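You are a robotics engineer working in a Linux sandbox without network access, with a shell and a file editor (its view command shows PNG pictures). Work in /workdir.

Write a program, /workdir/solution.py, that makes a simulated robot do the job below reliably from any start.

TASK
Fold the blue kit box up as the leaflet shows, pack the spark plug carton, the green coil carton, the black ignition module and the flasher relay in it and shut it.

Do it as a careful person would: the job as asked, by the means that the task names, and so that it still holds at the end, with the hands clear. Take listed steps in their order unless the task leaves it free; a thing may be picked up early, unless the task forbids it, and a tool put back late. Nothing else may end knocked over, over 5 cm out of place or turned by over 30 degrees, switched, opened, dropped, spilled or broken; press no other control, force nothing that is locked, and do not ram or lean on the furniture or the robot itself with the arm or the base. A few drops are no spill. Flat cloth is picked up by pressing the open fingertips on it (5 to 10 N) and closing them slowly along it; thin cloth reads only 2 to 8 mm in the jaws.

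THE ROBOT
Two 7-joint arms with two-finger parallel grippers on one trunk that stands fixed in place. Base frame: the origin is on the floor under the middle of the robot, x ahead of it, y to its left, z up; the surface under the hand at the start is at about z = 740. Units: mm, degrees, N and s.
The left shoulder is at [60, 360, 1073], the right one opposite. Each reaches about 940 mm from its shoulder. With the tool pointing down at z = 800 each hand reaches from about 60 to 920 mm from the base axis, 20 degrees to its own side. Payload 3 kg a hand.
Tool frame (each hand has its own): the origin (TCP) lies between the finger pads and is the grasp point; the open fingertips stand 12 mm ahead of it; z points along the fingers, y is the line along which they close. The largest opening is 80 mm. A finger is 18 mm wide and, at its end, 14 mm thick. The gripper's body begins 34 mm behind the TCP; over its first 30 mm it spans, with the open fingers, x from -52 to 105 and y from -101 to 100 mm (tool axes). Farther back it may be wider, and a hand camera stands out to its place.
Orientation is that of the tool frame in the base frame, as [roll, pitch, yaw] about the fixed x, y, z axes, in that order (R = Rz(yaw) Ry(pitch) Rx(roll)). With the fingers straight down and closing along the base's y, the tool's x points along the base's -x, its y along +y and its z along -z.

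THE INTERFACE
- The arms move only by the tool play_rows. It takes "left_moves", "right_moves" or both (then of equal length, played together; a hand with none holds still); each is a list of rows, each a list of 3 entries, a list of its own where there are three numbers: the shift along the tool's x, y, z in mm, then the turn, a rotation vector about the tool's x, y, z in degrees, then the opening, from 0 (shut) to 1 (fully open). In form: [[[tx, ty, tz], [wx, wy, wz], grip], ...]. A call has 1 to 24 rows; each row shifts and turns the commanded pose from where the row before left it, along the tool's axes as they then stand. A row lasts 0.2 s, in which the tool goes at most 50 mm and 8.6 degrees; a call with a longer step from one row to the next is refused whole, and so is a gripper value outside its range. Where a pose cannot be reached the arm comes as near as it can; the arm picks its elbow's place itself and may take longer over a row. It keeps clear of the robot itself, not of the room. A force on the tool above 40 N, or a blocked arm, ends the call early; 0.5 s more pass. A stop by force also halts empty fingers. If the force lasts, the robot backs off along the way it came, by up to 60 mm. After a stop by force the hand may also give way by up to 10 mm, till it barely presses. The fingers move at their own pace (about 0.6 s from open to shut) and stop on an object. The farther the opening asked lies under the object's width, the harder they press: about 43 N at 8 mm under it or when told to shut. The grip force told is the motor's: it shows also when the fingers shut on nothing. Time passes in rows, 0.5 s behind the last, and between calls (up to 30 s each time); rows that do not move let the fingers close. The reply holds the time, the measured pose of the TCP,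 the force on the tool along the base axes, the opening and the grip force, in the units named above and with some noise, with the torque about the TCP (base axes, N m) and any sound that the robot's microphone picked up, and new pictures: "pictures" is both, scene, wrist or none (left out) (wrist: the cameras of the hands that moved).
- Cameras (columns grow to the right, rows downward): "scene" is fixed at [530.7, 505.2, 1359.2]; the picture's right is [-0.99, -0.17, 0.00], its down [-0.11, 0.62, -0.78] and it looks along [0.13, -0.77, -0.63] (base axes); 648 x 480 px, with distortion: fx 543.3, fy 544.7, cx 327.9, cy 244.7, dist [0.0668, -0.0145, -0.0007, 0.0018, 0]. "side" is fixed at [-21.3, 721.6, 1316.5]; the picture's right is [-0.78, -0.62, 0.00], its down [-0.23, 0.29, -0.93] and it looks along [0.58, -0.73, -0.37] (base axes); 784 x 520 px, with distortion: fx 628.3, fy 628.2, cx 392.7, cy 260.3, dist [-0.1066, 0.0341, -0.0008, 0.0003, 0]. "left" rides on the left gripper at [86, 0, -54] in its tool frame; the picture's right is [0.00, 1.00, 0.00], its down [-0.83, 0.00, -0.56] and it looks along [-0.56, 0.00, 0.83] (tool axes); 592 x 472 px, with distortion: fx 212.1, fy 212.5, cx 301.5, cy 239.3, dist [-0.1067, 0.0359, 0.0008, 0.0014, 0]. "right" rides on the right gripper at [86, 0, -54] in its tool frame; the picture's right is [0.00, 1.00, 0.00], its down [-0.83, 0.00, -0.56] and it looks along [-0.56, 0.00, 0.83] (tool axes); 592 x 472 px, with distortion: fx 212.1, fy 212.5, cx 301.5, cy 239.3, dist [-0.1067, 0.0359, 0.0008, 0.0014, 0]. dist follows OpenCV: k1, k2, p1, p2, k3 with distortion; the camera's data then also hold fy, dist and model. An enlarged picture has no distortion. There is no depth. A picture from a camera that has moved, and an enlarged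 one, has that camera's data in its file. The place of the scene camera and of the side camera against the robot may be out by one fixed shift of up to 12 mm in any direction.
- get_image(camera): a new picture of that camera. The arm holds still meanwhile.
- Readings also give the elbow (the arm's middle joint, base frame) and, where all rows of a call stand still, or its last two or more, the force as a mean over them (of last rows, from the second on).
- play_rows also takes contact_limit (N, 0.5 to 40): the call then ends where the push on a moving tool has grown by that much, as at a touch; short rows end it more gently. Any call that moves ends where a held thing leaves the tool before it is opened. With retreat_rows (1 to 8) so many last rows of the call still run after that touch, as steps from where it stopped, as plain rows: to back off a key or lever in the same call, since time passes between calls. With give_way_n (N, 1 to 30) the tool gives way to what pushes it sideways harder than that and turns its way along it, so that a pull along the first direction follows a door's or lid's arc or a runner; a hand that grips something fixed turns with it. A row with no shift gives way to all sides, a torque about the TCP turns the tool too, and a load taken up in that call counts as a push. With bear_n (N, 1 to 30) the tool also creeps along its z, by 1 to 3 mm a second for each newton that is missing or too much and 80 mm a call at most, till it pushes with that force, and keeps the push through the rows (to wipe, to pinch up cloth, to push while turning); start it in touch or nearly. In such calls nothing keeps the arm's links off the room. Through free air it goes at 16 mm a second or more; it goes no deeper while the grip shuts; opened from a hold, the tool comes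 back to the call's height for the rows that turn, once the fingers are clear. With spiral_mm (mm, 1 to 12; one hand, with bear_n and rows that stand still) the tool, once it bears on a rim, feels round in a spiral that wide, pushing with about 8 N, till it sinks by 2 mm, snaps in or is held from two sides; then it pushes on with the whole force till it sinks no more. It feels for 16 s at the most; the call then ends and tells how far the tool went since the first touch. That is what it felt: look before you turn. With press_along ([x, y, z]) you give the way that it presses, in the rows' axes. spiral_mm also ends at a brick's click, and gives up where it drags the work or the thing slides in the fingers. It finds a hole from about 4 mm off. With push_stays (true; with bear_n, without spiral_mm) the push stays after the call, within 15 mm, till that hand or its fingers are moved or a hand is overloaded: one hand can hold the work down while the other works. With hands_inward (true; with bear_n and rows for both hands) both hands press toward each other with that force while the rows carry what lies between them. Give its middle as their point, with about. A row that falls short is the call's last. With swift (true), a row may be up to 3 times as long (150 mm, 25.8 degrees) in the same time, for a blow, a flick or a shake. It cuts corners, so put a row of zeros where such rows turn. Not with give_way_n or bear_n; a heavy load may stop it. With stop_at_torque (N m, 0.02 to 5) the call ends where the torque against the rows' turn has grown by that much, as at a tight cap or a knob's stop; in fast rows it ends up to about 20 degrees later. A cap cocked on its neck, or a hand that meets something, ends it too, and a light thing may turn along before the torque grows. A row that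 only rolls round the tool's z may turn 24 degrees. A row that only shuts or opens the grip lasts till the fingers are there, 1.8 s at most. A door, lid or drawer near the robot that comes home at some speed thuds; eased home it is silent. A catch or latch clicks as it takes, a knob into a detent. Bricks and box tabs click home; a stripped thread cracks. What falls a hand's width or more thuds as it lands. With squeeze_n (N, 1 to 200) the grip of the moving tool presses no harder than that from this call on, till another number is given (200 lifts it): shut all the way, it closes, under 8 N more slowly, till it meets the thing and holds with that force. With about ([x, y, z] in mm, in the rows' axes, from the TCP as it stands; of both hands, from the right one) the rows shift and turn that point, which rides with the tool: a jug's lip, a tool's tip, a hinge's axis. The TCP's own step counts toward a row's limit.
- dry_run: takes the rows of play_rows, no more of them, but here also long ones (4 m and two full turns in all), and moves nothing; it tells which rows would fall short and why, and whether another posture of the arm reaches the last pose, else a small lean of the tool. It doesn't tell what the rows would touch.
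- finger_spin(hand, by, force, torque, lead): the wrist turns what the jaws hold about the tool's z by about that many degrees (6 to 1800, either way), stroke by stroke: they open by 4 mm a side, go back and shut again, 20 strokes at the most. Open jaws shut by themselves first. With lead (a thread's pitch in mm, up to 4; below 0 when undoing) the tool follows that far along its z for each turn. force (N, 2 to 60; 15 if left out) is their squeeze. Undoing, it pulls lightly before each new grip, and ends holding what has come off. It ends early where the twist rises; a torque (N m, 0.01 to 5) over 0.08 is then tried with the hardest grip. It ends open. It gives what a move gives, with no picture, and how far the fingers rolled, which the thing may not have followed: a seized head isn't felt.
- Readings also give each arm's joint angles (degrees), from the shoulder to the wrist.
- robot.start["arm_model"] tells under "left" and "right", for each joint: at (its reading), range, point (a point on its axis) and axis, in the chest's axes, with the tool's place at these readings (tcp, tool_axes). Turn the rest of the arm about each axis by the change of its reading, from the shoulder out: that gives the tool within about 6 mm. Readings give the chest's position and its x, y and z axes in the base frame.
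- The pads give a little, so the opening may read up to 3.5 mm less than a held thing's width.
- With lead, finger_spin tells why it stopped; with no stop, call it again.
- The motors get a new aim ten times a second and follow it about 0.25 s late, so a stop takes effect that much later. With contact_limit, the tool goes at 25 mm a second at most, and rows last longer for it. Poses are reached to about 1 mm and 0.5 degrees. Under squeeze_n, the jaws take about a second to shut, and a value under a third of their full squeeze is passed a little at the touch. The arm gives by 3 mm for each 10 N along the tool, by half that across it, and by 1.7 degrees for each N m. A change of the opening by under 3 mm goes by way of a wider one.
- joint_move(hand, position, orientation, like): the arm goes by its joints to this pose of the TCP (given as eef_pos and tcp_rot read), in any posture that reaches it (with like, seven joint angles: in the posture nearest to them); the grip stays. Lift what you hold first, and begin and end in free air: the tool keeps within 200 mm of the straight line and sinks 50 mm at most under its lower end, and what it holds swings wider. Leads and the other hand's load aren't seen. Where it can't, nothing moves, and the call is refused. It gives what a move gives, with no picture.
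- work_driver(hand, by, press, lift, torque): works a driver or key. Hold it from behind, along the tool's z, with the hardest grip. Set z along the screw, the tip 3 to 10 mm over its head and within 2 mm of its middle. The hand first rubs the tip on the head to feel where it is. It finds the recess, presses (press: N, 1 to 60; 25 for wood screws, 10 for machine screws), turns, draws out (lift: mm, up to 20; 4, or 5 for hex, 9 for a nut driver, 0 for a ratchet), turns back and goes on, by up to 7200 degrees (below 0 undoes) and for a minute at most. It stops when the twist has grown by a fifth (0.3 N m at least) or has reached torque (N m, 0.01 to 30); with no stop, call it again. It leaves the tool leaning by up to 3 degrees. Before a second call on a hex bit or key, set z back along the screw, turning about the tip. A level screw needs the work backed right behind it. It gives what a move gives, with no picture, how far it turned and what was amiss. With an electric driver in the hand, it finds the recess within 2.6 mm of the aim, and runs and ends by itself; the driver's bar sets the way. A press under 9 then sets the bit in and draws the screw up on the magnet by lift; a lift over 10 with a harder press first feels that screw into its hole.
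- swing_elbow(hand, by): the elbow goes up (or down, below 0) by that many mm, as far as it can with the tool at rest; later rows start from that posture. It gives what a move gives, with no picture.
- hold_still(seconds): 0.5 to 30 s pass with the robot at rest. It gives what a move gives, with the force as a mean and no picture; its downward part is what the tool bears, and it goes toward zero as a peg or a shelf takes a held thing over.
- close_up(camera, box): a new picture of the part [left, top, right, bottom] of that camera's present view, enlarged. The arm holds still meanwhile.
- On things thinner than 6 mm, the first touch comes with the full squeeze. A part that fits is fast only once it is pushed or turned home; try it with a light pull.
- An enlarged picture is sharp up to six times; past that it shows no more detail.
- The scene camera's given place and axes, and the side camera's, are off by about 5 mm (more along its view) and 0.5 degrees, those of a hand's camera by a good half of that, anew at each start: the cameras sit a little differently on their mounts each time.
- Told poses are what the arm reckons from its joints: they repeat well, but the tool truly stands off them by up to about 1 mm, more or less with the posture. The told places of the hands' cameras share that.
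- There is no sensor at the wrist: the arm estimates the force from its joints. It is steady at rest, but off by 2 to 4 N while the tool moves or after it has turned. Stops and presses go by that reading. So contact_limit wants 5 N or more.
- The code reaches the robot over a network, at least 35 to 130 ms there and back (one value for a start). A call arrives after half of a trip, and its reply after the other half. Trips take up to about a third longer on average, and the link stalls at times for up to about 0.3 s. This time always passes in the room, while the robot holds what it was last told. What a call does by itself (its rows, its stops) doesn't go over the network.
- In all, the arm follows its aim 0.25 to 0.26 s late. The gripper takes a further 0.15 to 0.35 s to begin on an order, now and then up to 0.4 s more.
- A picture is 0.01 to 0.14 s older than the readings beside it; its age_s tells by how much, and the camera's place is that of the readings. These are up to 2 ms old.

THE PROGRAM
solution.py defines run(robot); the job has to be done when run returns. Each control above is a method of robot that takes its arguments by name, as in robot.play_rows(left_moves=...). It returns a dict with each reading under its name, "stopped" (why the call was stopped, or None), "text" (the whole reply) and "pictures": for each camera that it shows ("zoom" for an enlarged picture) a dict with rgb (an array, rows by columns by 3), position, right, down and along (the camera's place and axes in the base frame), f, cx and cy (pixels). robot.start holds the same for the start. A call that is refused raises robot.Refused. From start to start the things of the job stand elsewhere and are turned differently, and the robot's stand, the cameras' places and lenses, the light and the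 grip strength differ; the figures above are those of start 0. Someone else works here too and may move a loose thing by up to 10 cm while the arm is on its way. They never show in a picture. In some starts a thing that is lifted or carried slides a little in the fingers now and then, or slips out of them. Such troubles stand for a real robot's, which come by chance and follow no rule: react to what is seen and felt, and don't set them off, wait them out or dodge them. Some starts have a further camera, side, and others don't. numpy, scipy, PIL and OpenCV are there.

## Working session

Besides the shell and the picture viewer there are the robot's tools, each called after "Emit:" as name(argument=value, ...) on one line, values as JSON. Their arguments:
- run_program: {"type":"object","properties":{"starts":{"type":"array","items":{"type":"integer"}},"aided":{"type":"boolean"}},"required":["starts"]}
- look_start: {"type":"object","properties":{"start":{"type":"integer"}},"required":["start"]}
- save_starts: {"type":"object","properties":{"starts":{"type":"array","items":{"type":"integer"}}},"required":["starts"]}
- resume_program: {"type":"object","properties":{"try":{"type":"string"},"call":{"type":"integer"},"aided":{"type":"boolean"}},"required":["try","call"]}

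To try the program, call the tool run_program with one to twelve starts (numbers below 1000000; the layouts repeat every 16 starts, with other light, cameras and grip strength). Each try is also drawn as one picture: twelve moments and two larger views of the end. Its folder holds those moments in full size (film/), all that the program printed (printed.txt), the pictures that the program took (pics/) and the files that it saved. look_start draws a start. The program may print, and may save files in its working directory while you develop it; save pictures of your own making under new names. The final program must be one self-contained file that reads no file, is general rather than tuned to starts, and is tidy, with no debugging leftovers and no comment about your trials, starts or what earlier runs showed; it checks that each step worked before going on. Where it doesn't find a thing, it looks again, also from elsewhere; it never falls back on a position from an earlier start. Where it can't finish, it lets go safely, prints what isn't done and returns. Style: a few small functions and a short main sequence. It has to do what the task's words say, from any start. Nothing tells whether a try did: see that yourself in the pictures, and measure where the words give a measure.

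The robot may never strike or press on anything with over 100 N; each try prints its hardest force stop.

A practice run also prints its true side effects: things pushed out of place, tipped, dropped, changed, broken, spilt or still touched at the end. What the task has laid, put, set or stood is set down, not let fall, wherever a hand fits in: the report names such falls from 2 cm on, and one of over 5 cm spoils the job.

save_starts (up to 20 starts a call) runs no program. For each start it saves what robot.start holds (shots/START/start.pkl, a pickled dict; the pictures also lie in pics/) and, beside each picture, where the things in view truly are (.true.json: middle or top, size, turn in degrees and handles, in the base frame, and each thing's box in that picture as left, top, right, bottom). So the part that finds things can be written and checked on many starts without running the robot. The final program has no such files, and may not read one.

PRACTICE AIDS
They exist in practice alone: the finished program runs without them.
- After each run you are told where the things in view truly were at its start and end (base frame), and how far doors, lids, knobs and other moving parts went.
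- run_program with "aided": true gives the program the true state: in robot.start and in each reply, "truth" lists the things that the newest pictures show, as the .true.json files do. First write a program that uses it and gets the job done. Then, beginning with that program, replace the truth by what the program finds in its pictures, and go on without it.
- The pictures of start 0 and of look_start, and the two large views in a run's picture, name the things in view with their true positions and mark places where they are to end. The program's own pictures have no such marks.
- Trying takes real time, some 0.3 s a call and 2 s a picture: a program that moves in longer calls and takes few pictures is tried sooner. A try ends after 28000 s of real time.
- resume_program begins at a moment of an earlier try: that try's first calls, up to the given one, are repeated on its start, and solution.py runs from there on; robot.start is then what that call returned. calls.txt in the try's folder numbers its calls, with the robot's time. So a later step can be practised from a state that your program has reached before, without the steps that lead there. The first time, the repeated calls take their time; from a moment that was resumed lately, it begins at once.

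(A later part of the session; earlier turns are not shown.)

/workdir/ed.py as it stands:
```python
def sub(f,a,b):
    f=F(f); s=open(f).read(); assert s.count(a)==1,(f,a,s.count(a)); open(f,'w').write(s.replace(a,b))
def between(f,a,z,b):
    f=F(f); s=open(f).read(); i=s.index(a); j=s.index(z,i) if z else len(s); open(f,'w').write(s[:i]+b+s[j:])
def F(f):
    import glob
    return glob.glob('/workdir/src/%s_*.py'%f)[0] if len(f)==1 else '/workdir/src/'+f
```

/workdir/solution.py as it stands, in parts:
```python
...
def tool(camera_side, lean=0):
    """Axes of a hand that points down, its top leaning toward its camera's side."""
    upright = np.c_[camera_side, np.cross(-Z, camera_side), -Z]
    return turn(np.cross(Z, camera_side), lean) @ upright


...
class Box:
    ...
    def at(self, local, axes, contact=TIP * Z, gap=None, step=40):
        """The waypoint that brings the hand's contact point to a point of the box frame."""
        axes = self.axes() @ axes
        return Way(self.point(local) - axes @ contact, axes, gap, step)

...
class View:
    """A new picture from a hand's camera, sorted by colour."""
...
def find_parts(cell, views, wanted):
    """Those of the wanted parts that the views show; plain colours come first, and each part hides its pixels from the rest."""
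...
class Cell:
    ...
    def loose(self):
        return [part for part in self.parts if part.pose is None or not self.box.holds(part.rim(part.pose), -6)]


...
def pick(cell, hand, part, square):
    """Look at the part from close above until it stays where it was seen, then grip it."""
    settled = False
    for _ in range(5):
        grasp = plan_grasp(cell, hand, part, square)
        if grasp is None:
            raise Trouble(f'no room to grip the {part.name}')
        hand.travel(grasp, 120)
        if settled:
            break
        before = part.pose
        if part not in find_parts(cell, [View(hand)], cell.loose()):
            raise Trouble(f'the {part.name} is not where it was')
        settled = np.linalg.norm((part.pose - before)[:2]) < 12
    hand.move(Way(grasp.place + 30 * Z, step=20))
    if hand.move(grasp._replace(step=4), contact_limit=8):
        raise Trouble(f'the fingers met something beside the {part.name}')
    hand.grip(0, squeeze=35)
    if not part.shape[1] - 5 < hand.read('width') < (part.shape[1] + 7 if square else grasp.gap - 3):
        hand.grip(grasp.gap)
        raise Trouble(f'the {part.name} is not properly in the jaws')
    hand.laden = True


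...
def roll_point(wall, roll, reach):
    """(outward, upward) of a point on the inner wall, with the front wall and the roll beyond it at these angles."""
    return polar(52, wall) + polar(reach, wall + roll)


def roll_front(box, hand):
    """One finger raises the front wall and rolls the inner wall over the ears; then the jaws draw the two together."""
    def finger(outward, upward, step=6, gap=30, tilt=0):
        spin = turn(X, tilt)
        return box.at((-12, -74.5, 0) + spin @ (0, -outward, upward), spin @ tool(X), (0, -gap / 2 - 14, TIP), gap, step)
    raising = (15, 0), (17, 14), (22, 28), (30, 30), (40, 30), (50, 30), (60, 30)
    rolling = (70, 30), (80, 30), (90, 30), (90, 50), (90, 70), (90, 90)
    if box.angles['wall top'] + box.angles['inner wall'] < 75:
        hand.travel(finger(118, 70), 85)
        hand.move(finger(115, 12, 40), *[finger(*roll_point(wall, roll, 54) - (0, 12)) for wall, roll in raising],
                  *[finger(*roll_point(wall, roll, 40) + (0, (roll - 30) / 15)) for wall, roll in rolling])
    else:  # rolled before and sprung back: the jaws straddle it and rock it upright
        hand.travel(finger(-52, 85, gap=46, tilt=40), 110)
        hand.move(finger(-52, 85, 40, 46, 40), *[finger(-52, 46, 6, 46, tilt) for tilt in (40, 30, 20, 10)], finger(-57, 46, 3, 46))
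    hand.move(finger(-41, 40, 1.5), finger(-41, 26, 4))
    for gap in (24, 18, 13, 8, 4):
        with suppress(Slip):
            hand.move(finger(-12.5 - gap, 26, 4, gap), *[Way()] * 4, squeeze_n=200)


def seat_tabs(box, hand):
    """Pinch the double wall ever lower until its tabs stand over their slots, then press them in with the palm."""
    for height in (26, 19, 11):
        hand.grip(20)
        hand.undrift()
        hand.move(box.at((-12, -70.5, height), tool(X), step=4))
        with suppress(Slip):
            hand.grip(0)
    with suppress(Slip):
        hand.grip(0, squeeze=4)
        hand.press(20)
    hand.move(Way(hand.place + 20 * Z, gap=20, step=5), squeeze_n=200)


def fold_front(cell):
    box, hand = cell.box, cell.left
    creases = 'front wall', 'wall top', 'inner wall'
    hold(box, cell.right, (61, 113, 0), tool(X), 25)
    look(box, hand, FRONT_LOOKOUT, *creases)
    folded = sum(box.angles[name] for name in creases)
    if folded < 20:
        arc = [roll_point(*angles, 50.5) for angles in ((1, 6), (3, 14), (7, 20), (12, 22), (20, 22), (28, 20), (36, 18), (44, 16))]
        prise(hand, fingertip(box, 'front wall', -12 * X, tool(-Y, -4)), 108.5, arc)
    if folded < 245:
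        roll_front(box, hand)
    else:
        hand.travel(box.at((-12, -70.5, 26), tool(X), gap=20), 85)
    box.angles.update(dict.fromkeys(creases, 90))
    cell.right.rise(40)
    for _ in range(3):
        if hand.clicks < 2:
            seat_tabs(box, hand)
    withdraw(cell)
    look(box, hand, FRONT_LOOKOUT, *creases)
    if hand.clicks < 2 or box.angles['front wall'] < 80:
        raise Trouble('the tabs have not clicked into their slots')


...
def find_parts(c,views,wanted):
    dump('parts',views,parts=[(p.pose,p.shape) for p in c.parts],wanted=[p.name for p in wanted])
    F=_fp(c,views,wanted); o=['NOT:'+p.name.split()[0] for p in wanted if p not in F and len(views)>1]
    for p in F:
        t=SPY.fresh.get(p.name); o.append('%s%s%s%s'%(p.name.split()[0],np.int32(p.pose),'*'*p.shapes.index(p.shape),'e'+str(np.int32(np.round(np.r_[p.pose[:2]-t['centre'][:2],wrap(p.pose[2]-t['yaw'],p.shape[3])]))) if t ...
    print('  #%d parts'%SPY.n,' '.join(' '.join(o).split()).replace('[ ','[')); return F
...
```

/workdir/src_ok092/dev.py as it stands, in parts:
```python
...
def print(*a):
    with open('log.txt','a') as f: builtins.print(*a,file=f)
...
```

```bash
cd /workdir && python3 - <<'E'
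from ed import *
sub('e',"box.at((-12, -74.5, 0) + spin","box.at((-18, -74.5, 0) + spin")
sub('e',"box.at((-12, -70.5, height)","box.at((-18, -70.5, height)")
sub('e',"box.at((-12, -70.5, 26)","box.at((-18, -70.5, 26)")
sub('e',"for gap in (24, 18, 13, 8, 4):","for gap in (24, 18, 13, 8):")
sub('e',"roll_point(*angles, 50.5)","roll_point(*angles, 51.5)")
sub('e',"tool(-Y, -4)), 108.5, arc)","tool(-Y, -4)), 109.5, arc)")
sub('d',"""        if part not in find_parts(cell, [View(hand)], cell.loose()):
""","""        nearby = [other for other in cell.loose() if np.linalg.norm((other.pose - before)[:2]) < 200]
        if part not in find_parts(cell, [View(hand)], nearby):
""")
E
cat src/[a-f]_*.py > solution.py; python3 -c "import solution"; wc solution.py
```

```text
 1246  7363 58872 solution.py
```

Emit:
run_program(starts=[98,99,102,103,106,108,110,111])

```text
start 98: the program ran to its end; ended at 1262 s after 847 calls; force stops 1, the hardest at 40 N; side effects: none; picture: runs/093_start98/film.png
truly, at the start (base frame, mm): blue kit box middle [708.0, -23.0, 741.0], turned -178.0 degrees; spark plug carton middle [529.0, -237.0, 752.0], turned -108.0 degrees; blue kit box inside top [708.0, -24.0, 742.0], turned -178.0 degrees; green coil carton middle [763.0, -467.0, 762.0], turned -178.0 degrees; black ignition module middle [833.0, 170.0, 751.0], turned 53.0 degrees; flasher relay middle [539.0, -114.0, 760.0], turned 10.0 degrees; blue kit box right front ear middle [593.0, 75.0, 741.0], turned to -0.0 degrees (shut 90.0, open 0.0); blue kit box inner wall middle [703.0, 134.0, 741.0], turned to -0.0 degrees (shut 90.0, open 0.0); blue kit box wall top middle [704.0, 106.0, 741.0], turned to -0.0 degrees (shut 90.0, open 0.0); blue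 kit box front wall middle [705.0, 78.0, 741.0], turned to -0.0 degrees (shut 90.0, open 0.0); blue kit box right side middle [596.0, -26.0, 741.0], turned to -0.0 degrees (shut 90.0, open 0.0); blue kit box right lid wing middle [612.0, -227.0, 741.0], turned to 0.0 degrees (shut 90.0, open 0.0); blue kit box lid flap middle [717.0, -313.0, 741.0], turned to 0.0 degrees (shut 90.0, open 0.0); blue kit box left front ear middle [816.0, 82.0, 741.0], turned to -0.0 degrees (shut 90.0, open 0.0); blue kit box lid middle [714.0, -220.0, 741.0], turned to 0.0 degrees (shut 90.0, open 0.0); blue kit box left side middle [820.0, -19.0, 741.0], turned to -0.0 degrees (shut 90.0, open 0.0)
truly, at the end (base frame, mm): blue kit box middle [599.0, -104.0, 741.0], turned -177.0 degrees; spark plug carton middle [593.0, -150.0, 754.0], turned -178.0 degrees; blue kit box inside top [599.0, -106.0, 742.0], turned -177.0 degrees; green coil carton middle [652.0, -94.0, 764.0], turned 92.0 degrees; black ignition module middle [596.0, -93.0, 753.0], turned -88.0 degrees; flasher relay middle [545.0, -89.0, 762.0], turned 76.0 degrees; blue kit box wall top middle [595.0, -32.0, 793.0], turned to 90.0 degrees (shut 90.0, open 0.0); blue kit box front wall middle [595.0, -30.0, 767.0], turned to 89.5 degrees (shut 90.0, open 0.0); blue kit box inner wall middle [595.0, -35.0, 767.0], turned to 89.2 degrees (shut 90.0, open 0.0); blue kit box lid flap middle [596.0, -38.0, 770.0], turned to 87.2 degrees (shut 90.0, open 0.0); blue kit box right front ear middle [539.0, -35.0, 767.0], turned to 89.6 degrees (shut 90.0, open 0.0); blue kit box back wall middle [602.0, -180.0, 767.0], turned to 87.7 degrees (shut 90.0, open 0.0); blue kit box left front ear middle [652.0, -29.0, 767.0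], turned to 89.6 degrees (shut 90.0, open 0.0); blue kit box right back ear middle [544.0, -180.0, 767.0], turned to 89.5 degrees (shut 90.0, open 0.0); blue kit box left back ear middle [661.0, -174.0, 767.0], turned to 89.5 degrees (shut 90.0, open 0.0); blue kit box lid middle [599.0, -110.0, 792.0], turned to 92.7 degrees (shut 90.0, open 0.0)
truly, parts that move: blue kit box right front ear turns from 90 (shut) to 0 (open) degrees: -0 at the start, -41.4 to 154.4 on the way, 89.6 at the end; blue kit box inner wall turns from 90 (shut) to 0 (open) degrees: -0 at the start, -0 to 102.3 on the way, 89.2 at the end; blue kit box wall top turns from 90 (shut) to 0 (open) degrees: -0 at the start, -0.5 to 102.6 on the way, 90 at the end; blue kit box front wall turns from 90 (shut) to 0 (open) degrees: -0 at the start, -0 to 90.5 on the way, 89.5 at the end; blue kit box right side turns from 90 (shut) to 0 (open) degrees: -0 at the start, -0 to 152.9 on the way, 89.8 at the end; blue kit box right lid wing turns from 90 (shut) to 0 (open) degrees: 0 at the start, 0 to 151.1 on the way, 89.9 at the end; blue kit box lid flap turns from 90 (shut) to 0 (open) degrees: 0 at the start, 0 to 103.7 on the way, 87.2 at the end; blue kit box left front ear turns from 90 (shut) to 0 (open) degrees: -0 at the start, -36.8 to 153.5 on the way, 89.6 at the end

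start 99: the program ran to its end; ended at 1195 s after 796 calls; force stops 1, the hardest at 40 N; side effects: none; picture: runs/093_start99/film.png
truly, at the start (base frame, mm): blue kit box middle [689.0, -125.0, 741.0], turned 161.0 degrees; spark plug carton middle [728.0, -516.0, 752.0], turned -90.0 degrees; blue kit box inside top [688.0, -126.0, 742.0], turned 161.0 degrees; green coil carton middle [733.0, -618.0, 762.0], turned 147.0 degrees; black ignition module middle [548.0, 129.0, 751.0], turned 132.0 degrees; flasher relay middle [689.0, 127.0, 760.0], turned -75.0 degrees; blue kit box lid flap middle [592.0, -399.0, 741.0], turned to 0.0 degrees (shut 90.0, open 0.0); blue kit box right lid wing middle [525.0, -281.0, 741.0], turned to 0.0 degrees (shut 90.0, open 0.0); blue kit box lid middle [623.0, -312.0, 741.0], turned to 0.0 degrees (shut 90.0, open 0.0); blue kit box right front ear middle [617.0, 8.0, 741.0], turned to -0.0 degrees (shut 90.0, open 0.0); blue kit box right side middle [583.0, -88.0, 741.0], turned to -0.0 degrees (shut 90.0, open 0.0); blue kit box front wall middle [722.0, -30.0, 741.0], turned to -0.0 degrees (shut 90.0, open 0.0); blue kit box wall top middle [732.0, -4.0, 741.0], turned to -0.0 degrees (shut 90.0, open 0.0); blue kit box right back ear middle [550.0, -182.0, 741.0], turned to 0.0 degrees (shut 90.0, open 0.0); blue kit box left lid wing middle [718.0, -349.0, 741.0], turned to 0.0 degrees (shut 90.0, open 0.0); blue kit box inner wall middle [741.0, 23.0, 741.0], turned to -0.0 degrees (shut 90.0, open 0.0)
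truly, at the end (base frame, mm): blue kit box middle [600.0, -119.0, 741.0], turned 178.0 degrees; spark plug carton middle [594.0, -164.0, 754.0], turned 178.0 degrees; blue kit box inside top [600.0, -120.0, 742.0], turned 178.0 degrees; green coil carton middle [654.0, -118.0, 764.0], turned -91.0 degrees; black ignition module middle [601.0, -108.0, 753.0], turned 88.0 degrees; flasher relay middle [550.0, -99.0, 762.0], turned -51.0 degrees; blue kit box wall top middle [602.0, -47.0, 793.0], turned to 88.0 degrees (shut 90.0, open 0.0); blue kit box back wall middle [598.0, -195.0, 767.0], turned to 87.7 degrees (shut 90.0, open 0.0); blue kit box right back ear middle [539.0, -190.0, 767.0], turned to 89.5 degrees (shut 90.0, open 0.0); blue kit box left back ear middle [656.0, -193.0, 767.0], turned to 89.5 degrees (shut 90.0, open 0.0); blue kit box front wall middle [602.0, -44.0, 767.0], turned to 89.5 degrees (shut 90.0, open 0.0); blue kit box right front ear middle [545.0, -45.0, 767.0], turned to 89.6 degrees (shut 90.0, open 0.0); blue kit box inner wall middle [602.0, -49.0, 768.0], turned to 91.2 degrees (shut 90.0, open 0.0); blue kit box lid flap middle [602.0, -53.0, 770.0], turned to 87.2 degrees (shut 90.0, open 0.0); folded blue t-shirt middle [647.0, 451.0, 769.0], turned -89.0 degrees; blue kit box left front ear middle [659.0, -48.0, 767.0], turned to 89.6 degrees (shut 90.0, open 0.0)
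truly, parts that move: blue kit box lid flap turns from 90 (shut) to 0 (open) degrees: 0 at the start, 0 to 105.5 on the way, 87.2 at the end; blue kit box right lid wing turns from 90 (shut) to 0 (open) degrees: 0 at the start, -0.4 to 151.8 on the way, 90.1 at the end; blue kit box lid turns from 90 (shut) to 0 (open) degrees: 0 at the start, -0.1 to 92.7 on the way, 92.7 at the end; blue kit box right front ear turns from 90 (shut) to 0 (open) degrees: -0 at the start, -30.2 to 153.8 on the way, 89.6 at the end; blue kit box right side turns from 90 (shut) to 0 (open) degrees: -0 at the start, -0 to 150.6 on the way, 89.3 at the end; blue kit box front wall turns from 90 (shut) to 0 (open) degrees: -0 at the start, -0 to 90.5 on the way, 89.5 at the end; blue kit box wall top turns from 90 (shut) to 0 (open) degrees: -0 at the start, -0.4 to 102.5 on the way, 88 at the end; blue kit box right back ear turns from 90 (shut) to 0 (open) degrees: 0 at the start, -30.1 to 154.2 on the way, 89.5 at the end

start 102: the program ran to its end; ended at 1223 s after 800 calls; force stops 0; side effects: none; picture: runs/093_start102/film.png
truly, at the start (base frame, mm): blue kit box middle [661.0, -204.0, 741.0], turned 157.0 degrees; spark plug carton middle [594.0, -546.0, 753.0], turned -117.0 degrees; blue kit box inside top [660.0, -205.0, 742.0], turned 157.0 degrees; green coil carton middle [710.0, -534.0, 762.0], turned -67.0 degrees; black ignition module middle [608.0, 148.0, 751.0], turned -167.0 degrees; flasher relay middle [760.0, -6.0, 760.0], turned -57.0 degrees; blue kit box lid middle [582.0, -385.0, 741.0], turned to -0.0 degrees (shut 90.0, open 0.0); blue kit box lid flap middle [545.0, -471.0, 741.0], turned to -0.0 degrees (shut 90.0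, open 0.0); blue kit box right lid wing middle [487.0, -348.0, 741.0], turned to 0.0 degrees (shut 90.0, open 0.0); blue kit box back wall middle [621.0, -296.0, 741.0], turned to 0.0 degrees (shut 90.0, open 0.0); blue kit box left lid wing middle [675.0, -430.0, 741.0], turned to 0.0 degrees (shut 90.0, open 0.0); blue kit box right back ear middle [519.0, -251.0, 741.0], turned to 0.0 degrees (shut 90.0, open 0.0); blue kit box right front ear middle [599.0, -67.0, 741.0], turned to -0.0 degrees (shut 90.0, open 0.0); blue kit box left back ear middle [724.0, -340.0, 741.0], turned to 0.0 degrees (shut 90.0, open 0.0); blue kit box inner wall middle [723.0, -60.0, 741.0], turned to -0.0 degrees (shut 90.0, open 0.0); blue kit box wall top middle [712.0, -86.0, 741.0], turned to -0.0 degrees (shut 90.0, open 0.0)
truly, at the end (base frame, mm): blue kit box middle [595.0, -116.0, 741.0], turned 178.0 degrees; spark plug carton middle [589.0, -161.0, 754.0], turned 177.0 degrees; blue kit box inside top [595.0, -117.0, 742.0], turned 178.0 degrees; green coil carton middle [652.0, -115.0, 764.0], turned -93.0 degrees; black ignition module middle [597.0, -105.0, 753.0], turned 88.0 degrees; flasher relay middle [547.0, -96.0, 762.0], turned -5.0 degrees; blue kit box wall top middle [598.0, -44.0, 793.0], turned to 89.0 degrees (shut 90.0, open 0.0); blue kit box back wall middle [592.0, -192.0, 767.0], turned to 87.7 degrees (shut 90.0, open 0.0); blue kit box right back ear middle [534.0, -186.0, 767.0], turned to 89.5 degrees (shut 90.0, open 0.0); blue kit box left back ear middle [651.0, -191.0, 767.0], turned to 89.5 degrees (shut 90.0, open 0.0); blue kit box front wall middle [598.0, -41.0, 767.0], turned to 89.5 degrees (shut 90.0, open 0.0); blue kit box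 right front ear middle [541.0, -42.0, 767.0], turned to 89.6 degrees (shut 90.0, open 0.0); blue kit box inner wall middle [598.0, -46.0, 767.0], turned to 90.2 degrees (shut 90.0, open 0.0); blue kit box lid flap middle [598.0, -50.0, 770.0], turned to 87.0 degrees (shut 90.0, open 0.0); folded blue t-shirt middle [647.0, 451.0, 769.0], turned -89.0 degrees; blue kit box left front ear middle [655.0, -46.0, 767.0], turned to 89.6 degrees (shut 90.0, open 0.0)
truly, parts that move: blue kit box lid turns from 90 (shut) to 0 (open) degrees: -0 at the start, -0.8 to 92.8 on the way, 92.8 at the end; blue kit box lid flap turns from 90 (shut) to 0 (open) degrees: -0 at the start, -0 to 106.5 on the way, 87 at the end; blue kit box right lid wing turns from 90 (shut) to 0 (open) degrees: 0 at the start, -0.1 to 153 on the way, 91 at the end; blue kit box back wall turns from 90 (shut) to 0 (open) degrees: 0 at the start, -2.2 to 90.5 on the way, 87.7 at the end; blue kit box left lid wing turns from 90 (shut) to 0 (open) degrees: 0 at the start, 0 to 154 on the way, 91.6 at the end; blue kit box right back ear turns from 90 (shut) to 0 (open) degrees: 0 at the start, -40.1 to 153.7 on the way, 89.5 at the end; blue kit box right front ear turns from 90 (shut) to 0 (open) degrees: -0 at the start, -40.2 to 154.1 on the way, 89.6 at the end; blue kit box left back ear turns from 90 (shut) to 0 (open) degrees: 0 at the start, -39.4 to 151.5 on the way, 89.5 at the end

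start 103: the program ran to its end; ended at 1194 s after 720 calls; force stops 0; side effects: none; picture: runs/093_start103/film.png
truly, at the start (base frame, mm): blue kit box middle [664.0, -145.0, 741.0], turned 165.0 degrees; spark plug carton middle [729.0, -547.0, 752.0], turned 150.0 degrees; blue kit box inside top [664.0, -146.0, 742.0], turned 165.0 degrees; green coil carton middle [612.0, -489.0, 762.0], turned -21.0 degrees; black ignition module middle [635.0, 234.0, 751.0], turned -114.0 degrees; flasher relay middle [537.0, 203.0, 760.0], turned -53.0 degrees; blue kit box right front ear middle [582.0, -19.0, 741.0], turned to -0.0 degrees (shut 90.0, open 0.0); blue kit box right side middle [556.0, -117.0, 741.0], turned to -0.0 degrees (shut 90.0, open 0.0); blue kit box inner wall middle [704.0, 7.0, 741.0], turned to -0.0 degrees (shut 90.0, open 0.0); blue kit box wall top middle [697.0, -20.0, 741.0], turned to -0.0 degrees (shut 90.0, open 0.0); blue kit box front wall middle [690.0, -48.0, 741.0], turned to -0.0 degrees (shut 90.0, open 0.0); blue kit box right lid wing middle [514.0, -314.0, 741.0], turned to 0.0 degrees (shut 90.0, open 0.0); blue kit box right back ear middle [531.0, -213.0, 741.0], turned to 0.0 degrees (shut 90.0, open 0.0); blue kit box left front ear middle [798.0, -75.0, 741.0], turned to -0.0 degrees (shut 90.0, open 0.0); blue kit box lid middle [614.0, -336.0, 741.0], turned to 0.0 degrees (shut 90.0, open 0.0); blue kit box lid flap middle [590.0, -426.0, 741.0], turned to 0.0 degrees (shut 90.0, open 0.0)
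truly, at the end (base frame, mm): blue kit box middle [598.0, -114.0, 741.0], turned 179.0 degrees; spark plug carton middle [588.0, -159.0, 754.0], turned 179.0 degrees; blue kit box inside top [598.0, -115.0, 742.0], turned 179.0 degrees; green coil carton middle [650.0, -104.0, 764.0], turned 179.0 degrees; black ignition module middle [595.0, -106.0, 753.0], turned -91.0 degrees; flasher relay middle [543.0, -95.0, 762.0], turned -25.0 degrees; blue kit box wall top middle [600.0, -41.0, 793.0], turned to 90.5 degrees (shut 90.0, open 0.0); blue kit box back wall middle [596.0, -189.0, 767.0], turned to 87.7 degrees (shut 90.0, open 0.0); blue kit box right back ear middle [537.0, -185.0, 767.0], turned to 89.5 degrees (shut 90.0, open 0.0); blue kit box front wall middle [600.0, -39.0, 767.0], turned to 89.5 degrees (shut 90.0, open 0.0); blue kit box left back ear middle [654.0, -188.0, 767.0], turned to 89.5 degrees (shut 90.0, open 0.0); blue kit box right front ear middle [543.0, -40.0, 767.0], turned to 89.6 degrees (shut 90.0, open 0.0); blue kit box inner wall middle [599.0, -44.0, 767.0], turned to 88.7 degrees (shut 90.0, open 0.0); blue kit box lid flap middle [599.0, -48.0, 769.0], turned to 86.9 degrees (shut 90.0, open 0.0); blue kit box left front ear middle [656.0, -43.0, 767.0], turned to 89.6 degrees (shut 90.0, open 0.0); blue kit box lid middle [597.0, -119.0, 792.0], turned to 93.0 degrees (shut 90.0, open 0.0)
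truly, parts that move: blue kit box right front ear turns from 90 (shut) to 0 (open) degrees: -0 at the start, -42.6 to 153.9 on the way, 89.6 at the end; blue kit box right side turns from 90 (shut) to 0 (open) degrees: -0 at the start, -0 to 153.2 on the way, 89.5 at the end; blue kit box inner wall turns from 90 (shut) to 0 (open) degrees: -0 at the start, -0.2 to 101.5 on the way, 88.7 at the end; blue kit box wall top turns from 90 (shut) to 0 (open) degrees: -0 at the start, -0.5 to 102.4 on the way, 90.5 at the end; blue kit box front wall turns from 90 (shut) to 0 (open) degrees: -0 at the start, -0 to 90.5 on the way, 89.5 at the end; blue kit box right lid wing turns from 90 (shut) to 0 (open) degrees: 0 at the start, 0 to 153.3 on the way, 91.5 at the end; blue kit box right back ear turns from 90 (shut) to 0 (open) degrees: 0 at the start, -42.5 to 155.1 on the way, 89.5 at the end; blue kit box left front ear turns from 90 (shut) to 0 (open) degrees: -0 at the start, -45.9 to 153.7 on the way, 89.6 at the end

start 106: the program ran to its end; ended at 1090 s after 694 calls; force stops 0; side effects: none; picture: runs/093_start106/film.png
truly, at the start (base frame, mm): blue kit box middle [715.0, -181.0, 741.0], turned -179.0 degrees; spark plug carton middle [637.0, -544.0, 752.0], turned -169.0 degrees; blue kit box inside top [715.0, -182.0, 742.0], turned -179.0 degrees; green coil carton middle [742.0, -517.0, 764.0], turned -105.0 degrees; black ignition module middle [884.0, 132.0, 751.0], turned 145.0 degrees; flasher relay middle [770.0, 39.0, 760.0], turned -83.0 degrees; blue kit box inner wall middle [712.0, -24.0, 741.0], turned to -0.0 degrees (shut 90.0, open 0.0); blue kit box wall top middle [712.0, -52.0, 741.0], turned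 to -0.0 degrees (shut 90.0, open 0.0); blue kit box front wall middle [713.0, -80.0, 741.0], turned to -0.0 degrees (shut 90.0, open 0.0); blue kit box right front ear middle [601.0, -82.0, 741.0], turned to -0.0 degrees (shut 90.0, open 0.0); blue kit box left front ear middle [825.0, -77.0, 741.0], turned to -0.0 degrees (shut 90.0, open 0.0); blue kit box right side middle [603.0, -183.0, 741.0], turned to -0.0 degrees (shut 90.0, open 0.0); blue kit box right lid wing middle [616.0, -384.0, 741.0], turned to 0.0 degrees (shut 90.0, open 0.0); blue kit box right back ear middle [605.0, -283.0, 741.0], turned to 0.0 degrees (shut 90.0, open 0.0); blue kit box left side middle [827.0, -179.0, 741.0], turned to 0.0 degrees (shut 90.0, open 0.0); blue kit box back wall middle [717.0, -282.0, 741.0], turned to -0.0 degrees (shut 90.0, open 0.0)
truly, at the end (base frame, mm): blue kit box middle [595.0, -112.0, 741.0], turned -179.0 degrees; spark plug carton middle [587.0, -157.0, 754.0], turned -179.0 degrees; blue kit box inside top [595.0, -113.0, 742.0], turned -179.0 degrees; green coil carton middle [767.0, -540.0, 762.0], turned -90.0 degrees; black ignition module middle [784.0, 150.0, 751.0], turned -180.0 degrees; flasher relay middle [758.0, 114.0, 760.0], turned -34.0 degrees; blue kit box lid flap middle [598.0, -353.0, 870.0], turned to 43.4 degrees (shut 90.0, open 0.0); blue kit box right lid wing middle [515.0, -282.0, 827.0], turned to 91.9 degrees (shut 90.0, open 0.0); blue kit box lid middle [597.0, -289.0, 808.0], turned to 2.2 degrees (shut 90.0, open 0.0); blue kit box left lid wing middle [679.0, -280.0, 827.0], turned to 91.9 degrees (shut 90.0, open 0.0); blue kit box wall top middle [594.0, -39.0, 793.0], turned to 88.2 degrees (shut 90.0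, open 0.0); blue kit box back wall middle [596.0, -209.0, 755.0], turned to 31.9 degrees (shut 90.0, open 0.0); blue kit box front wall middle [594.0, -37.0, 767.0], turned to 89.5 degrees (shut 90.0, open 0.0); blue kit box right back ear middle [538.0, -184.0, 767.0], turned to 91.0 degrees (shut 90.0, open 0.0); blue kit box inner wall middle [594.0, -42.0, 768.0], turned to 91.0 degrees (shut 90.0, open 0.0); blue kit box right front ear middle [537.0, -40.0, 767.0], turned to 89.6 degrees (shut 90.0, open 0.0)
truly, parts that move: blue kit box inner wall turns from 90 (shut) to 0 (open) degrees: -0 at the start, -0 to 106.6 on the way, 91 at the end; blue kit box wall top turns from 90 (shut) to 0 (open) degrees: -0 at the start, -0.5 to 102.7 on the way, 88.2 at the end; blue kit box front wall turns from 90 (shut) to 0 (open) degrees: -0 at the start, -0 to 90.5 on the way, 89.5 at the end; blue kit box right front ear turns from 90 (shut) to 0 (open) degrees: -0 at the start, -49.3 to 154.5 on the way, 89.6 at the end; blue kit box left front ear turns from 90 (shut) to 0 (open) degrees: -0 at the start, -42.5 to 153.4 on the way, 89.6 at the end; blue kit box right side turns from 90 (shut) to 0 (open) degrees: -0 at the start, -0.1 to 154.7 on the way, 89.6 at the end; blue kit box right lid wing turns from 90 (shut) to 0 (open) degrees: 0 at the start, -0.3 to 153.9 on the way, 91.9 at the end; blue kit box right back ear turns from 90 (shut) to 0 (open) degrees: 0 at the start, -49.3 to 153.2 on the way, 91 at the end
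Stopped: cannot make out the flasher relay. Not done: packing the parts, shutting the lid.

start 108: the program ran to its end; ended at 1216 s after 807 calls; force stops 0; side effects: none; picture: runs/093_start108/film.png
truly, at the start (base frame, mm): blue kit box middle [693.0, -53.0, 741.0], turned -177.0 degrees; spark plug carton middle [773.0, -409.0, 752.0], turned 55.0 degrees; blue kit box inside top [693.0, -54.0, 742.0], turned -177.0 degrees; green coil carton middle [681.0, -592.0, 762.0], turned -145.0 degrees; black ignition module middle [713.0, 221.0, 751.0], turned -13.0 degrees; flasher relay middle [553.0, 165.0, 760.0], turned 101.0 degrees; blue kit box inner wall middle [685.0, 104.0, 741.0], turned to -0.0 degrees (shut 90.0, open 0.0); blue kit box wall top middle [686.0, 76.0, 741.0], turned to -0.0 degrees (shut 90.0, open 0.0); blue kit box front wall middle [688.0, 48.0, 741.0], turned to -0.0 degrees (shut 90.0, open 0.0); blue kit box right front ear middle [576.0, 43.0, 741.0], turned to -0.0 degrees (shut 90.0, open 0.0); blue kit box left front ear middle [799.0, 54.0, 741.0], turned to -0.0 degrees (shut 90.0, open 0.0); blue kit box right lid wing middle [600.0, -259.0, 741.0], turned to 0.0 degrees (shut 90.0, open 0.0); blue kit box right side middle [581.0, -58.0, 741.0], turned to -0.0 degrees (shut 90.0, open 0.0); blue kit box left side middle [805.0, -47.0, 741.0], turned to -0.0 degrees (shut 90.0, open 0.0); blue kit box right back ear middle [586.0, -158.0, 741.0], turned to 0.0 degrees (shut 90.0, open 0.0); blue kit box lid flap middle [706.0, -343.0, 741.0], turned to 0.0 degrees (shut 90.0, open 0.0)
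truly, at the end (base frame, mm): blue kit box middle [599.0, -117.0, 741.0], turned 180.0 degrees; spark plug carton middle [589.0, -161.0, 754.0], turned -1.0 degrees; blue kit box inside top [599.0, -118.0, 742.0], turned 180.0 degrees; green coil carton middle [650.0, -107.0, 764.0], turned -90.0 degrees; black ignition module middle [595.0, -103.0, 753.0], turned -90.0 degrees; flasher relay middle [544.0, -98.0, 762.0], turned 173.0 degrees; blue kit box wall top middle [599.0, -44.0, 793.0], turned to 89.5 degrees (shut 90.0, open 0.0); blue kit box back wall middle [598.0, -192.0, 767.0], turned to 87.7 degrees (shut 90.0, open 0.0); blue kit box right back ear middle [540.0, -189.0, 767.0], turned to 89.5 degrees (shut 90.0, open 0.0); blue kit box left back ear middle [657.0, -189.0, 767.0], turned to 89.5 degrees (shut 90.0, open 0.0); blue kit box front wall middle [599.0, -42.0, 767.0], turned to 89.5 degrees (shut 90.0, open 0.0); blue kit box inner wall middle [599.0, -47.0, 767.0], turned to 89.7 degrees (shut 90.0, open 0.0); blue kit box right front ear middle [542.0, -44.0, 767.0], turned to 89.6 degrees (shut 90.0, open 0.0); blue kit box lid flap middle [599.0, -50.0, 769.0], turned to 87.0 degrees (shut 90.0, open 0.0); blue kit box left front ear middle [656.0, -45.0, 767.0], turned to 89.6 degrees (shut 90.0, open 0.0); blue kit box lid middle [599.0, -122.0, 792.0], turned to 92.9 degrees (shut 90.0, open 0.0)
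truly, parts that move: blue kit box inner wall turns from 90 (shut) to 0 (open) degrees: -0 at the start, -0.2 to 103.6 on the way, 89.7 at the end; blue kit box wall top turns from 90 (shut) to 0 (open) degrees: -0 at the start, -0.5 to 102.4 on the way, 89.5 at the end; blue kit box front wall turns from 90 (shut) to 0 (open) degrees: -0 at the start, -0 to 90.5 on the way, 89.5 at the end; blue kit box right front ear turns from 90 (shut) to 0 (open) degrees: -0 at the start, -38.8 to 154.1 on the way, 89.6 at the end; blue kit box left front ear turns from 90 (shut) to 0 (open) degrees: -0 at the start, -38.6 to 153.5 on the way, 89.6 at the end; blue kit box right lid wing turns from 90 (shut) to 0 (open) degrees: 0 at the start, 0 to 152.7 on the way, 90.7 at the end; blue kit box right side turns from 90 (shut) to 0 (open) degrees: -0 at the start, -0 to 152.3 on the way, 89.3 at the end; blue kit box left side turns from 90 (shut) to 0 (open) degrees: -0 at the start, -0 to 152.3 on the way, 89.3 at the end

start 110: the program ran to its end; ended at 1134 s after 732 calls; force stops 0; side effects: none; picture: runs/093_start110/film.png
truly, at the start (base frame, mm): blue kit box middle [697.0, -172.0, 741.0], turned -169.0 degrees; spark plug carton middle [553.0, -625.0, 752.0], turned 82.0 degrees; blue kit box inside top [697.0, -173.0, 742.0], turned -169.0 degrees; green coil carton middle [656.0, -557.0, 762.0], turned 24.0 degrees; black ignition module middle [686.0, 118.0, 751.0], turned -149.0 degrees; flasher relay middle [606.0, 99.0, 760.0], turned -37.0 degrees; blue kit box right front ear middle [567.0, -94.0, 741.0], turned to -0.0 degrees (shut 90.0, open 0.0); blue kit box inner wall middle [666.0, -18.0, 741.0], turned to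 -0.0 degrees (shut 90.0, open 0.0); blue kit box wall top middle [672.0, -45.0, 741.0], turned to -0.0 degrees (shut 90.0, open 0.0); blue kit box right lid wing middle [635.0, -389.0, 741.0], turned to 0.0 degrees (shut 90.0, open 0.0); blue kit box right back ear middle [606.0, -291.0, 741.0], turned to 0.0 degrees (shut 90.0, open 0.0); blue kit box front wall middle [677.0, -73.0, 741.0], turned to -0.0 degrees (shut 90.0, open 0.0); blue kit box right side middle [587.0, -193.0, 741.0], turned to -0.0 degrees (shut 90.0, open 0.0); blue kit box lid middle [735.0, -366.0, 741.0], turned to 0.0 degrees (shut 90.0, open 0.0); blue kit box left front ear middle [787.0, -51.0, 741.0], turned to -0.0 degrees (shut 90.0, open 0.0); blue kit box back wall middle [716.0, -270.0, 741.0], turned to -0.0 degrees (shut 90.0, open 0.0)
truly, at the end (base frame, mm): blue kit box middle [598.0, -114.0, 741.0], turned 179.0 degrees; spark plug carton middle [588.0, -157.0, 754.0], turned 177.0 degrees; blue kit box inside top [598.0, -115.0, 742.0], turned 179.0 degrees; green coil carton middle [651.0, -109.0, 764.0], turned -1.0 degrees; black ignition module middle [596.0, -101.0, 753.0], turned 89.0 degrees; flasher relay middle [547.0, -95.0, 762.0], turned 24.0 degrees; blue kit box wall top middle [599.0, -41.0, 793.0], turned to 89.7 degrees (shut 90.0, open 0.0); blue kit box back wall middle [596.0, -189.0, 767.0], turned to 87.8 degrees (shut 90.0, open 0.0); blue kit box right back ear middle [538.0, -185.0, 767.0], turned to 89.5 degrees (shut 90.0, open 0.0); blue kit box front wall middle [600.0, -39.0, 767.0], turned to 89.5 degrees (shut 90.0, open 0.0); blue kit box left back ear middle [655.0, -188.0, 767.0], turned to 89.5 degrees (shut 90.0, open 0.0); blue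 kit box right front ear middle [543.0, -40.0, 767.0], turned to 89.6 degrees (shut 90.0, open 0.0); blue kit box inner wall middle [599.0, -44.0, 767.0], turned to 89.5 degrees (shut 90.0, open 0.0); blue kit box lid flap middle [599.0, -48.0, 766.0], turned to 85.6 degrees (shut 90.0, open 0.0); folded blue t-shirt middle [647.0, 451.0, 769.0], turned -89.0 degrees; blue kit box left front ear middle [656.0, -43.0, 767.0], turned to 89.6 degrees (shut 90.0, open 0.0)
truly, parts that move: blue kit box right front ear turns from 90 (shut) to 0 (open) degrees: -0 at the start, -56 to 154.4 on the way, 89.6 at the end; blue kit box inner wall turns from 90 (shut) to 0 (open) degrees: -0 at the start, -0.1 to 107.4 on the way, 89.5 at the end; blue kit box wall top turns from 90 (shut) to 0 (open) degrees: -0 at the start, -0.5 to 102.6 on the way, 89.7 at the end; blue kit box right lid wing turns from 90 (shut) to 0 (open) degrees: 0 at the start, 0 to 154.9 on the way, 92.2 at the end; blue kit box right back ear turns from 90 (shut) to 0 (open) degrees: 0 at the start, -55.9 to 154.2 on the way, 89.5 at the end; blue kit box front wall turns from 90 (shut) to 0 (open) degrees: -0 at the start, -0 to 90.5 on the way, 89.5 at the end; blue kit box right side turns from 90 (shut) to 0 (open) degrees: -0 at the start, -0 to 156.5 on the way, 89.7 at the end; blue kit box lid turns from 90 (shut) to 0 (open) degrees: 0 at the start, -0.6 to 94.3 on the way, 94.3 at the end

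start 111: the program ran to its end; ended at 1175 s after 748 calls; force stops 0; side effects: none; picture: runs/093_start111/film.png
truly, at the start (base frame, mm): blue kit box middle [672.0, -60.0, 741.0], turned 172.0 degrees; spark plug carton middle [647.0, -560.0, 752.0], turned 175.0 degrees; blue kit box inside top [672.0, -61.0, 742.0], turned 172.0 degrees; green coil carton middle [631.0, -442.0, 762.0], turned 40.0 degrees; black ignition module middle [586.0, 175.0, 751.0], turned -83.0 degrees; flasher relay middle [683.0, 185.0, 760.0], turned -2.0 degrees; blue kit box right front ear middle [575.0, 55.0, 741.0], turned to -0.0 degrees (shut 90.0, open 0.0); blue kit box right lid wing middle [543.0, -246.0, 741.0], turned to 0.0 degrees (shut 90.0, open 0.0); blue kit box inner wall middle [693.0, 95.0, 741.0], turned to -0.0 degrees (shut 90.0, open 0.0); blue kit box wall top middle [689.0, 68.0, 741.0], turned to -0.0 degrees (shut 90.0, open 0.0); blue kit box front wall middle [685.0, 40.0, 741.0], turned to -0.0 degrees (shut 90.0, open 0.0); blue kit box lid flap middle [633.0, -348.0, 741.0], turned to 0.0 degrees (shut 90.0, open 0.0); blue kit box lid middle [646.0, -256.0, 741.0], turned to 0.0 degrees (shut 90.0, open 0.0); blue kit box right back ear middle [548.0, -145.0, 741.0], turned to 0.0 degrees (shut 90.0, open 0.0); blue kit box right side middle [561.0, -45.0, 741.0], turned to -0.0 degrees (shut 90.0, open 0.0); blue kit box back wall middle [659.0, -160.0, 741.0], turned to -0.0 degrees (shut 90.0, open 0.0)
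truly, at the end (base frame, mm): blue kit box middle [598.0, -113.0, 741.0], turned -180.0 degrees; spark plug carton middle [589.0, -158.0, 754.0], turned -180.0 degrees; blue kit box inside top [598.0, -114.0, 742.0], turned -180.0 degrees; green coil carton middle [649.0, -103.0, 764.0], turned -1.0 degrees; black ignition module middle [595.0, -102.0, 753.0], turned -90.0 degrees; flasher relay middle [544.0, -95.0, 762.0], turned 28.0 degrees; blue kit box wall top middle [597.0, -40.0, 793.0], turned to 88.7 degrees (shut 90.0, open 0.0); blue kit box back wall middle [598.0, -189.0, 767.0], turned to 87.7 degrees (shut 90.0, open 0.0); blue kit box front wall middle [597.0, -38.0, 767.0], turned to 89.5 degrees (shut 90.0, open 0.0); blue kit box right back ear middle [539.0, -186.0, 767.0], turned to 89.5 degrees (shut 90.0, open 0.0); blue kit box inner wall middle [597.0, -43.0, 767.0], turned to 90.5 degrees (shut 90.0, open 0.0); blue kit box right front ear middle [540.0, -41.0, 767.0], turned to 89.6 degrees (shut 90.0, open 0.0); blue kit box lid flap middle [597.0, -47.0, 770.0], turned to 87.1 degrees (shut 90.0, open 0.0); blue kit box left back ear middle [656.0, -185.0, 767.0], turned to 89.5 degrees (shut 90.0, open 0.0); blue kit box left front ear middle [654.0, -40.0, 767.0], turned to 89.6 degrees (shut 90.0, open 0.0); blue kit box lid middle [598.0, -119.0, 792.0], turned to 92.8 degrees (shut 90.0, open 0.0)
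truly, parts that move: blue kit box right front ear turns from 90 (shut) to 0 (open) degrees: -0 at the start, -44.6 to 154.3 on the way, 89.6 at the end; blue kit box right lid wing turns from 90 (shut) to 0 (open) degrees: 0 at the start, -0.1 to 152.6 on the way, 91 at the end; blue kit box inner wall turns from 90 (shut) to 0 (open) degrees: -0 at the start, -0.2 to 108.2 on the way, 90.5 at the end; blue kit box wall top turns from 90 (shut) to 0 (open) degrees: -0 at the start, -0.5 to 102.7 on the way, 88.7 at the end; blue kit box front wall turns from 90 (shut) to 0 (open) degrees: -0 at the start, -0 to 90.5 on the way, 89.5 at the end; blue kit box lid flap turns from 90 (shut) to 0 (open) degrees: 0 at the start, 0 to 107.7 on the way, 87.1 at the end; blue kit box lid turns from 90 (shut) to 0 (open) degrees: 0 at the start, -0.7 to 92.8 on the way, 92.8 at the end; blue kit box right back ear turns from 90 (shut) to 0 (open) degrees: 0 at the start, -44.5 to 151.2 on the way, 89.5 at the end
```

```bash
cd /workdir; tail -n 3 runs/093_*/printed.txt; ls runs/093_start98 runs/093_start98/pics | head -20
```

```text
==> runs/093_start102/printed.txt <==

==> runs/093_start103/printed.txt <==

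==> runs/093_start106/printed.txt <==
Stopped: cannot make out the flasher relay. Not done: packing the parts, shutting the lid.

==> runs/093_start108/printed.txt <==

==> runs/093_start110/printed.txt <==

==> runs/093_start111/printed.txt <==

==> runs/093_start98/printed.txt <==

==> runs/093_start99/printed.txt <==
runs/093_start98:
calls.txt
film
film.png
pics
printed.txt
solution.py

runs/093_start98/pics:
000_left.json
000_left.png
000_right.json
000_right.png
000_scene.json
000_scene.png
000_side.json
000_side.png
011_left.json
011_left.png
012_right.json
```

```bash
cd /workdir; ls runs/093_start106/pics/*.png | tail -42 | xargs -n1 basename | tr '\n' ' '; python3 - <<'E'
import cv2,glob,numpy as np
fs=sorted(glob.glob('/workdir/runs/093_start106/pics/*_left.png'))[-16:-8]
print(fs[0],fs[-1])
ims=[cv2.imread(f)[:380] for f in fs]
for i,f in zip(ims,fs): cv2.putText(i,f[-12:],(5,20),0,.6,(0,255,255),2)
cv2.imwrite('/workdir/pics/a.png',np.vstack([np.hstack(ims[i:i+2]) for i in (0,2,4,6)]))
E
```

```text
468_right.png 471_right.png 478_right.png 491_left.png 492_right.png 504_right.png 516_right.png 519_right.png 531_right.png 534_right.png 545_right.png 551_left.png 552_right.png 554_left.png 555_right.png 564_left.png 580_right.png 590_left.png 591_right.png 598_right.png 610_left.png 611_right.png 615_right.png 636_left.png 637_right.png 658_left.png 687_left.png 688_right.png 690_left.png 691_right.png 696_left.png 697_right.png 702_left.png 703_right.png 713_left.png 719_left.png 741_left.png 742_right.png 744_left.png 745_right.png 748_left.png 749_right.png /workdir/runs/093_start106/pics/551_left.png /workdir/runs/093_start106/pics/687_left.png
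```

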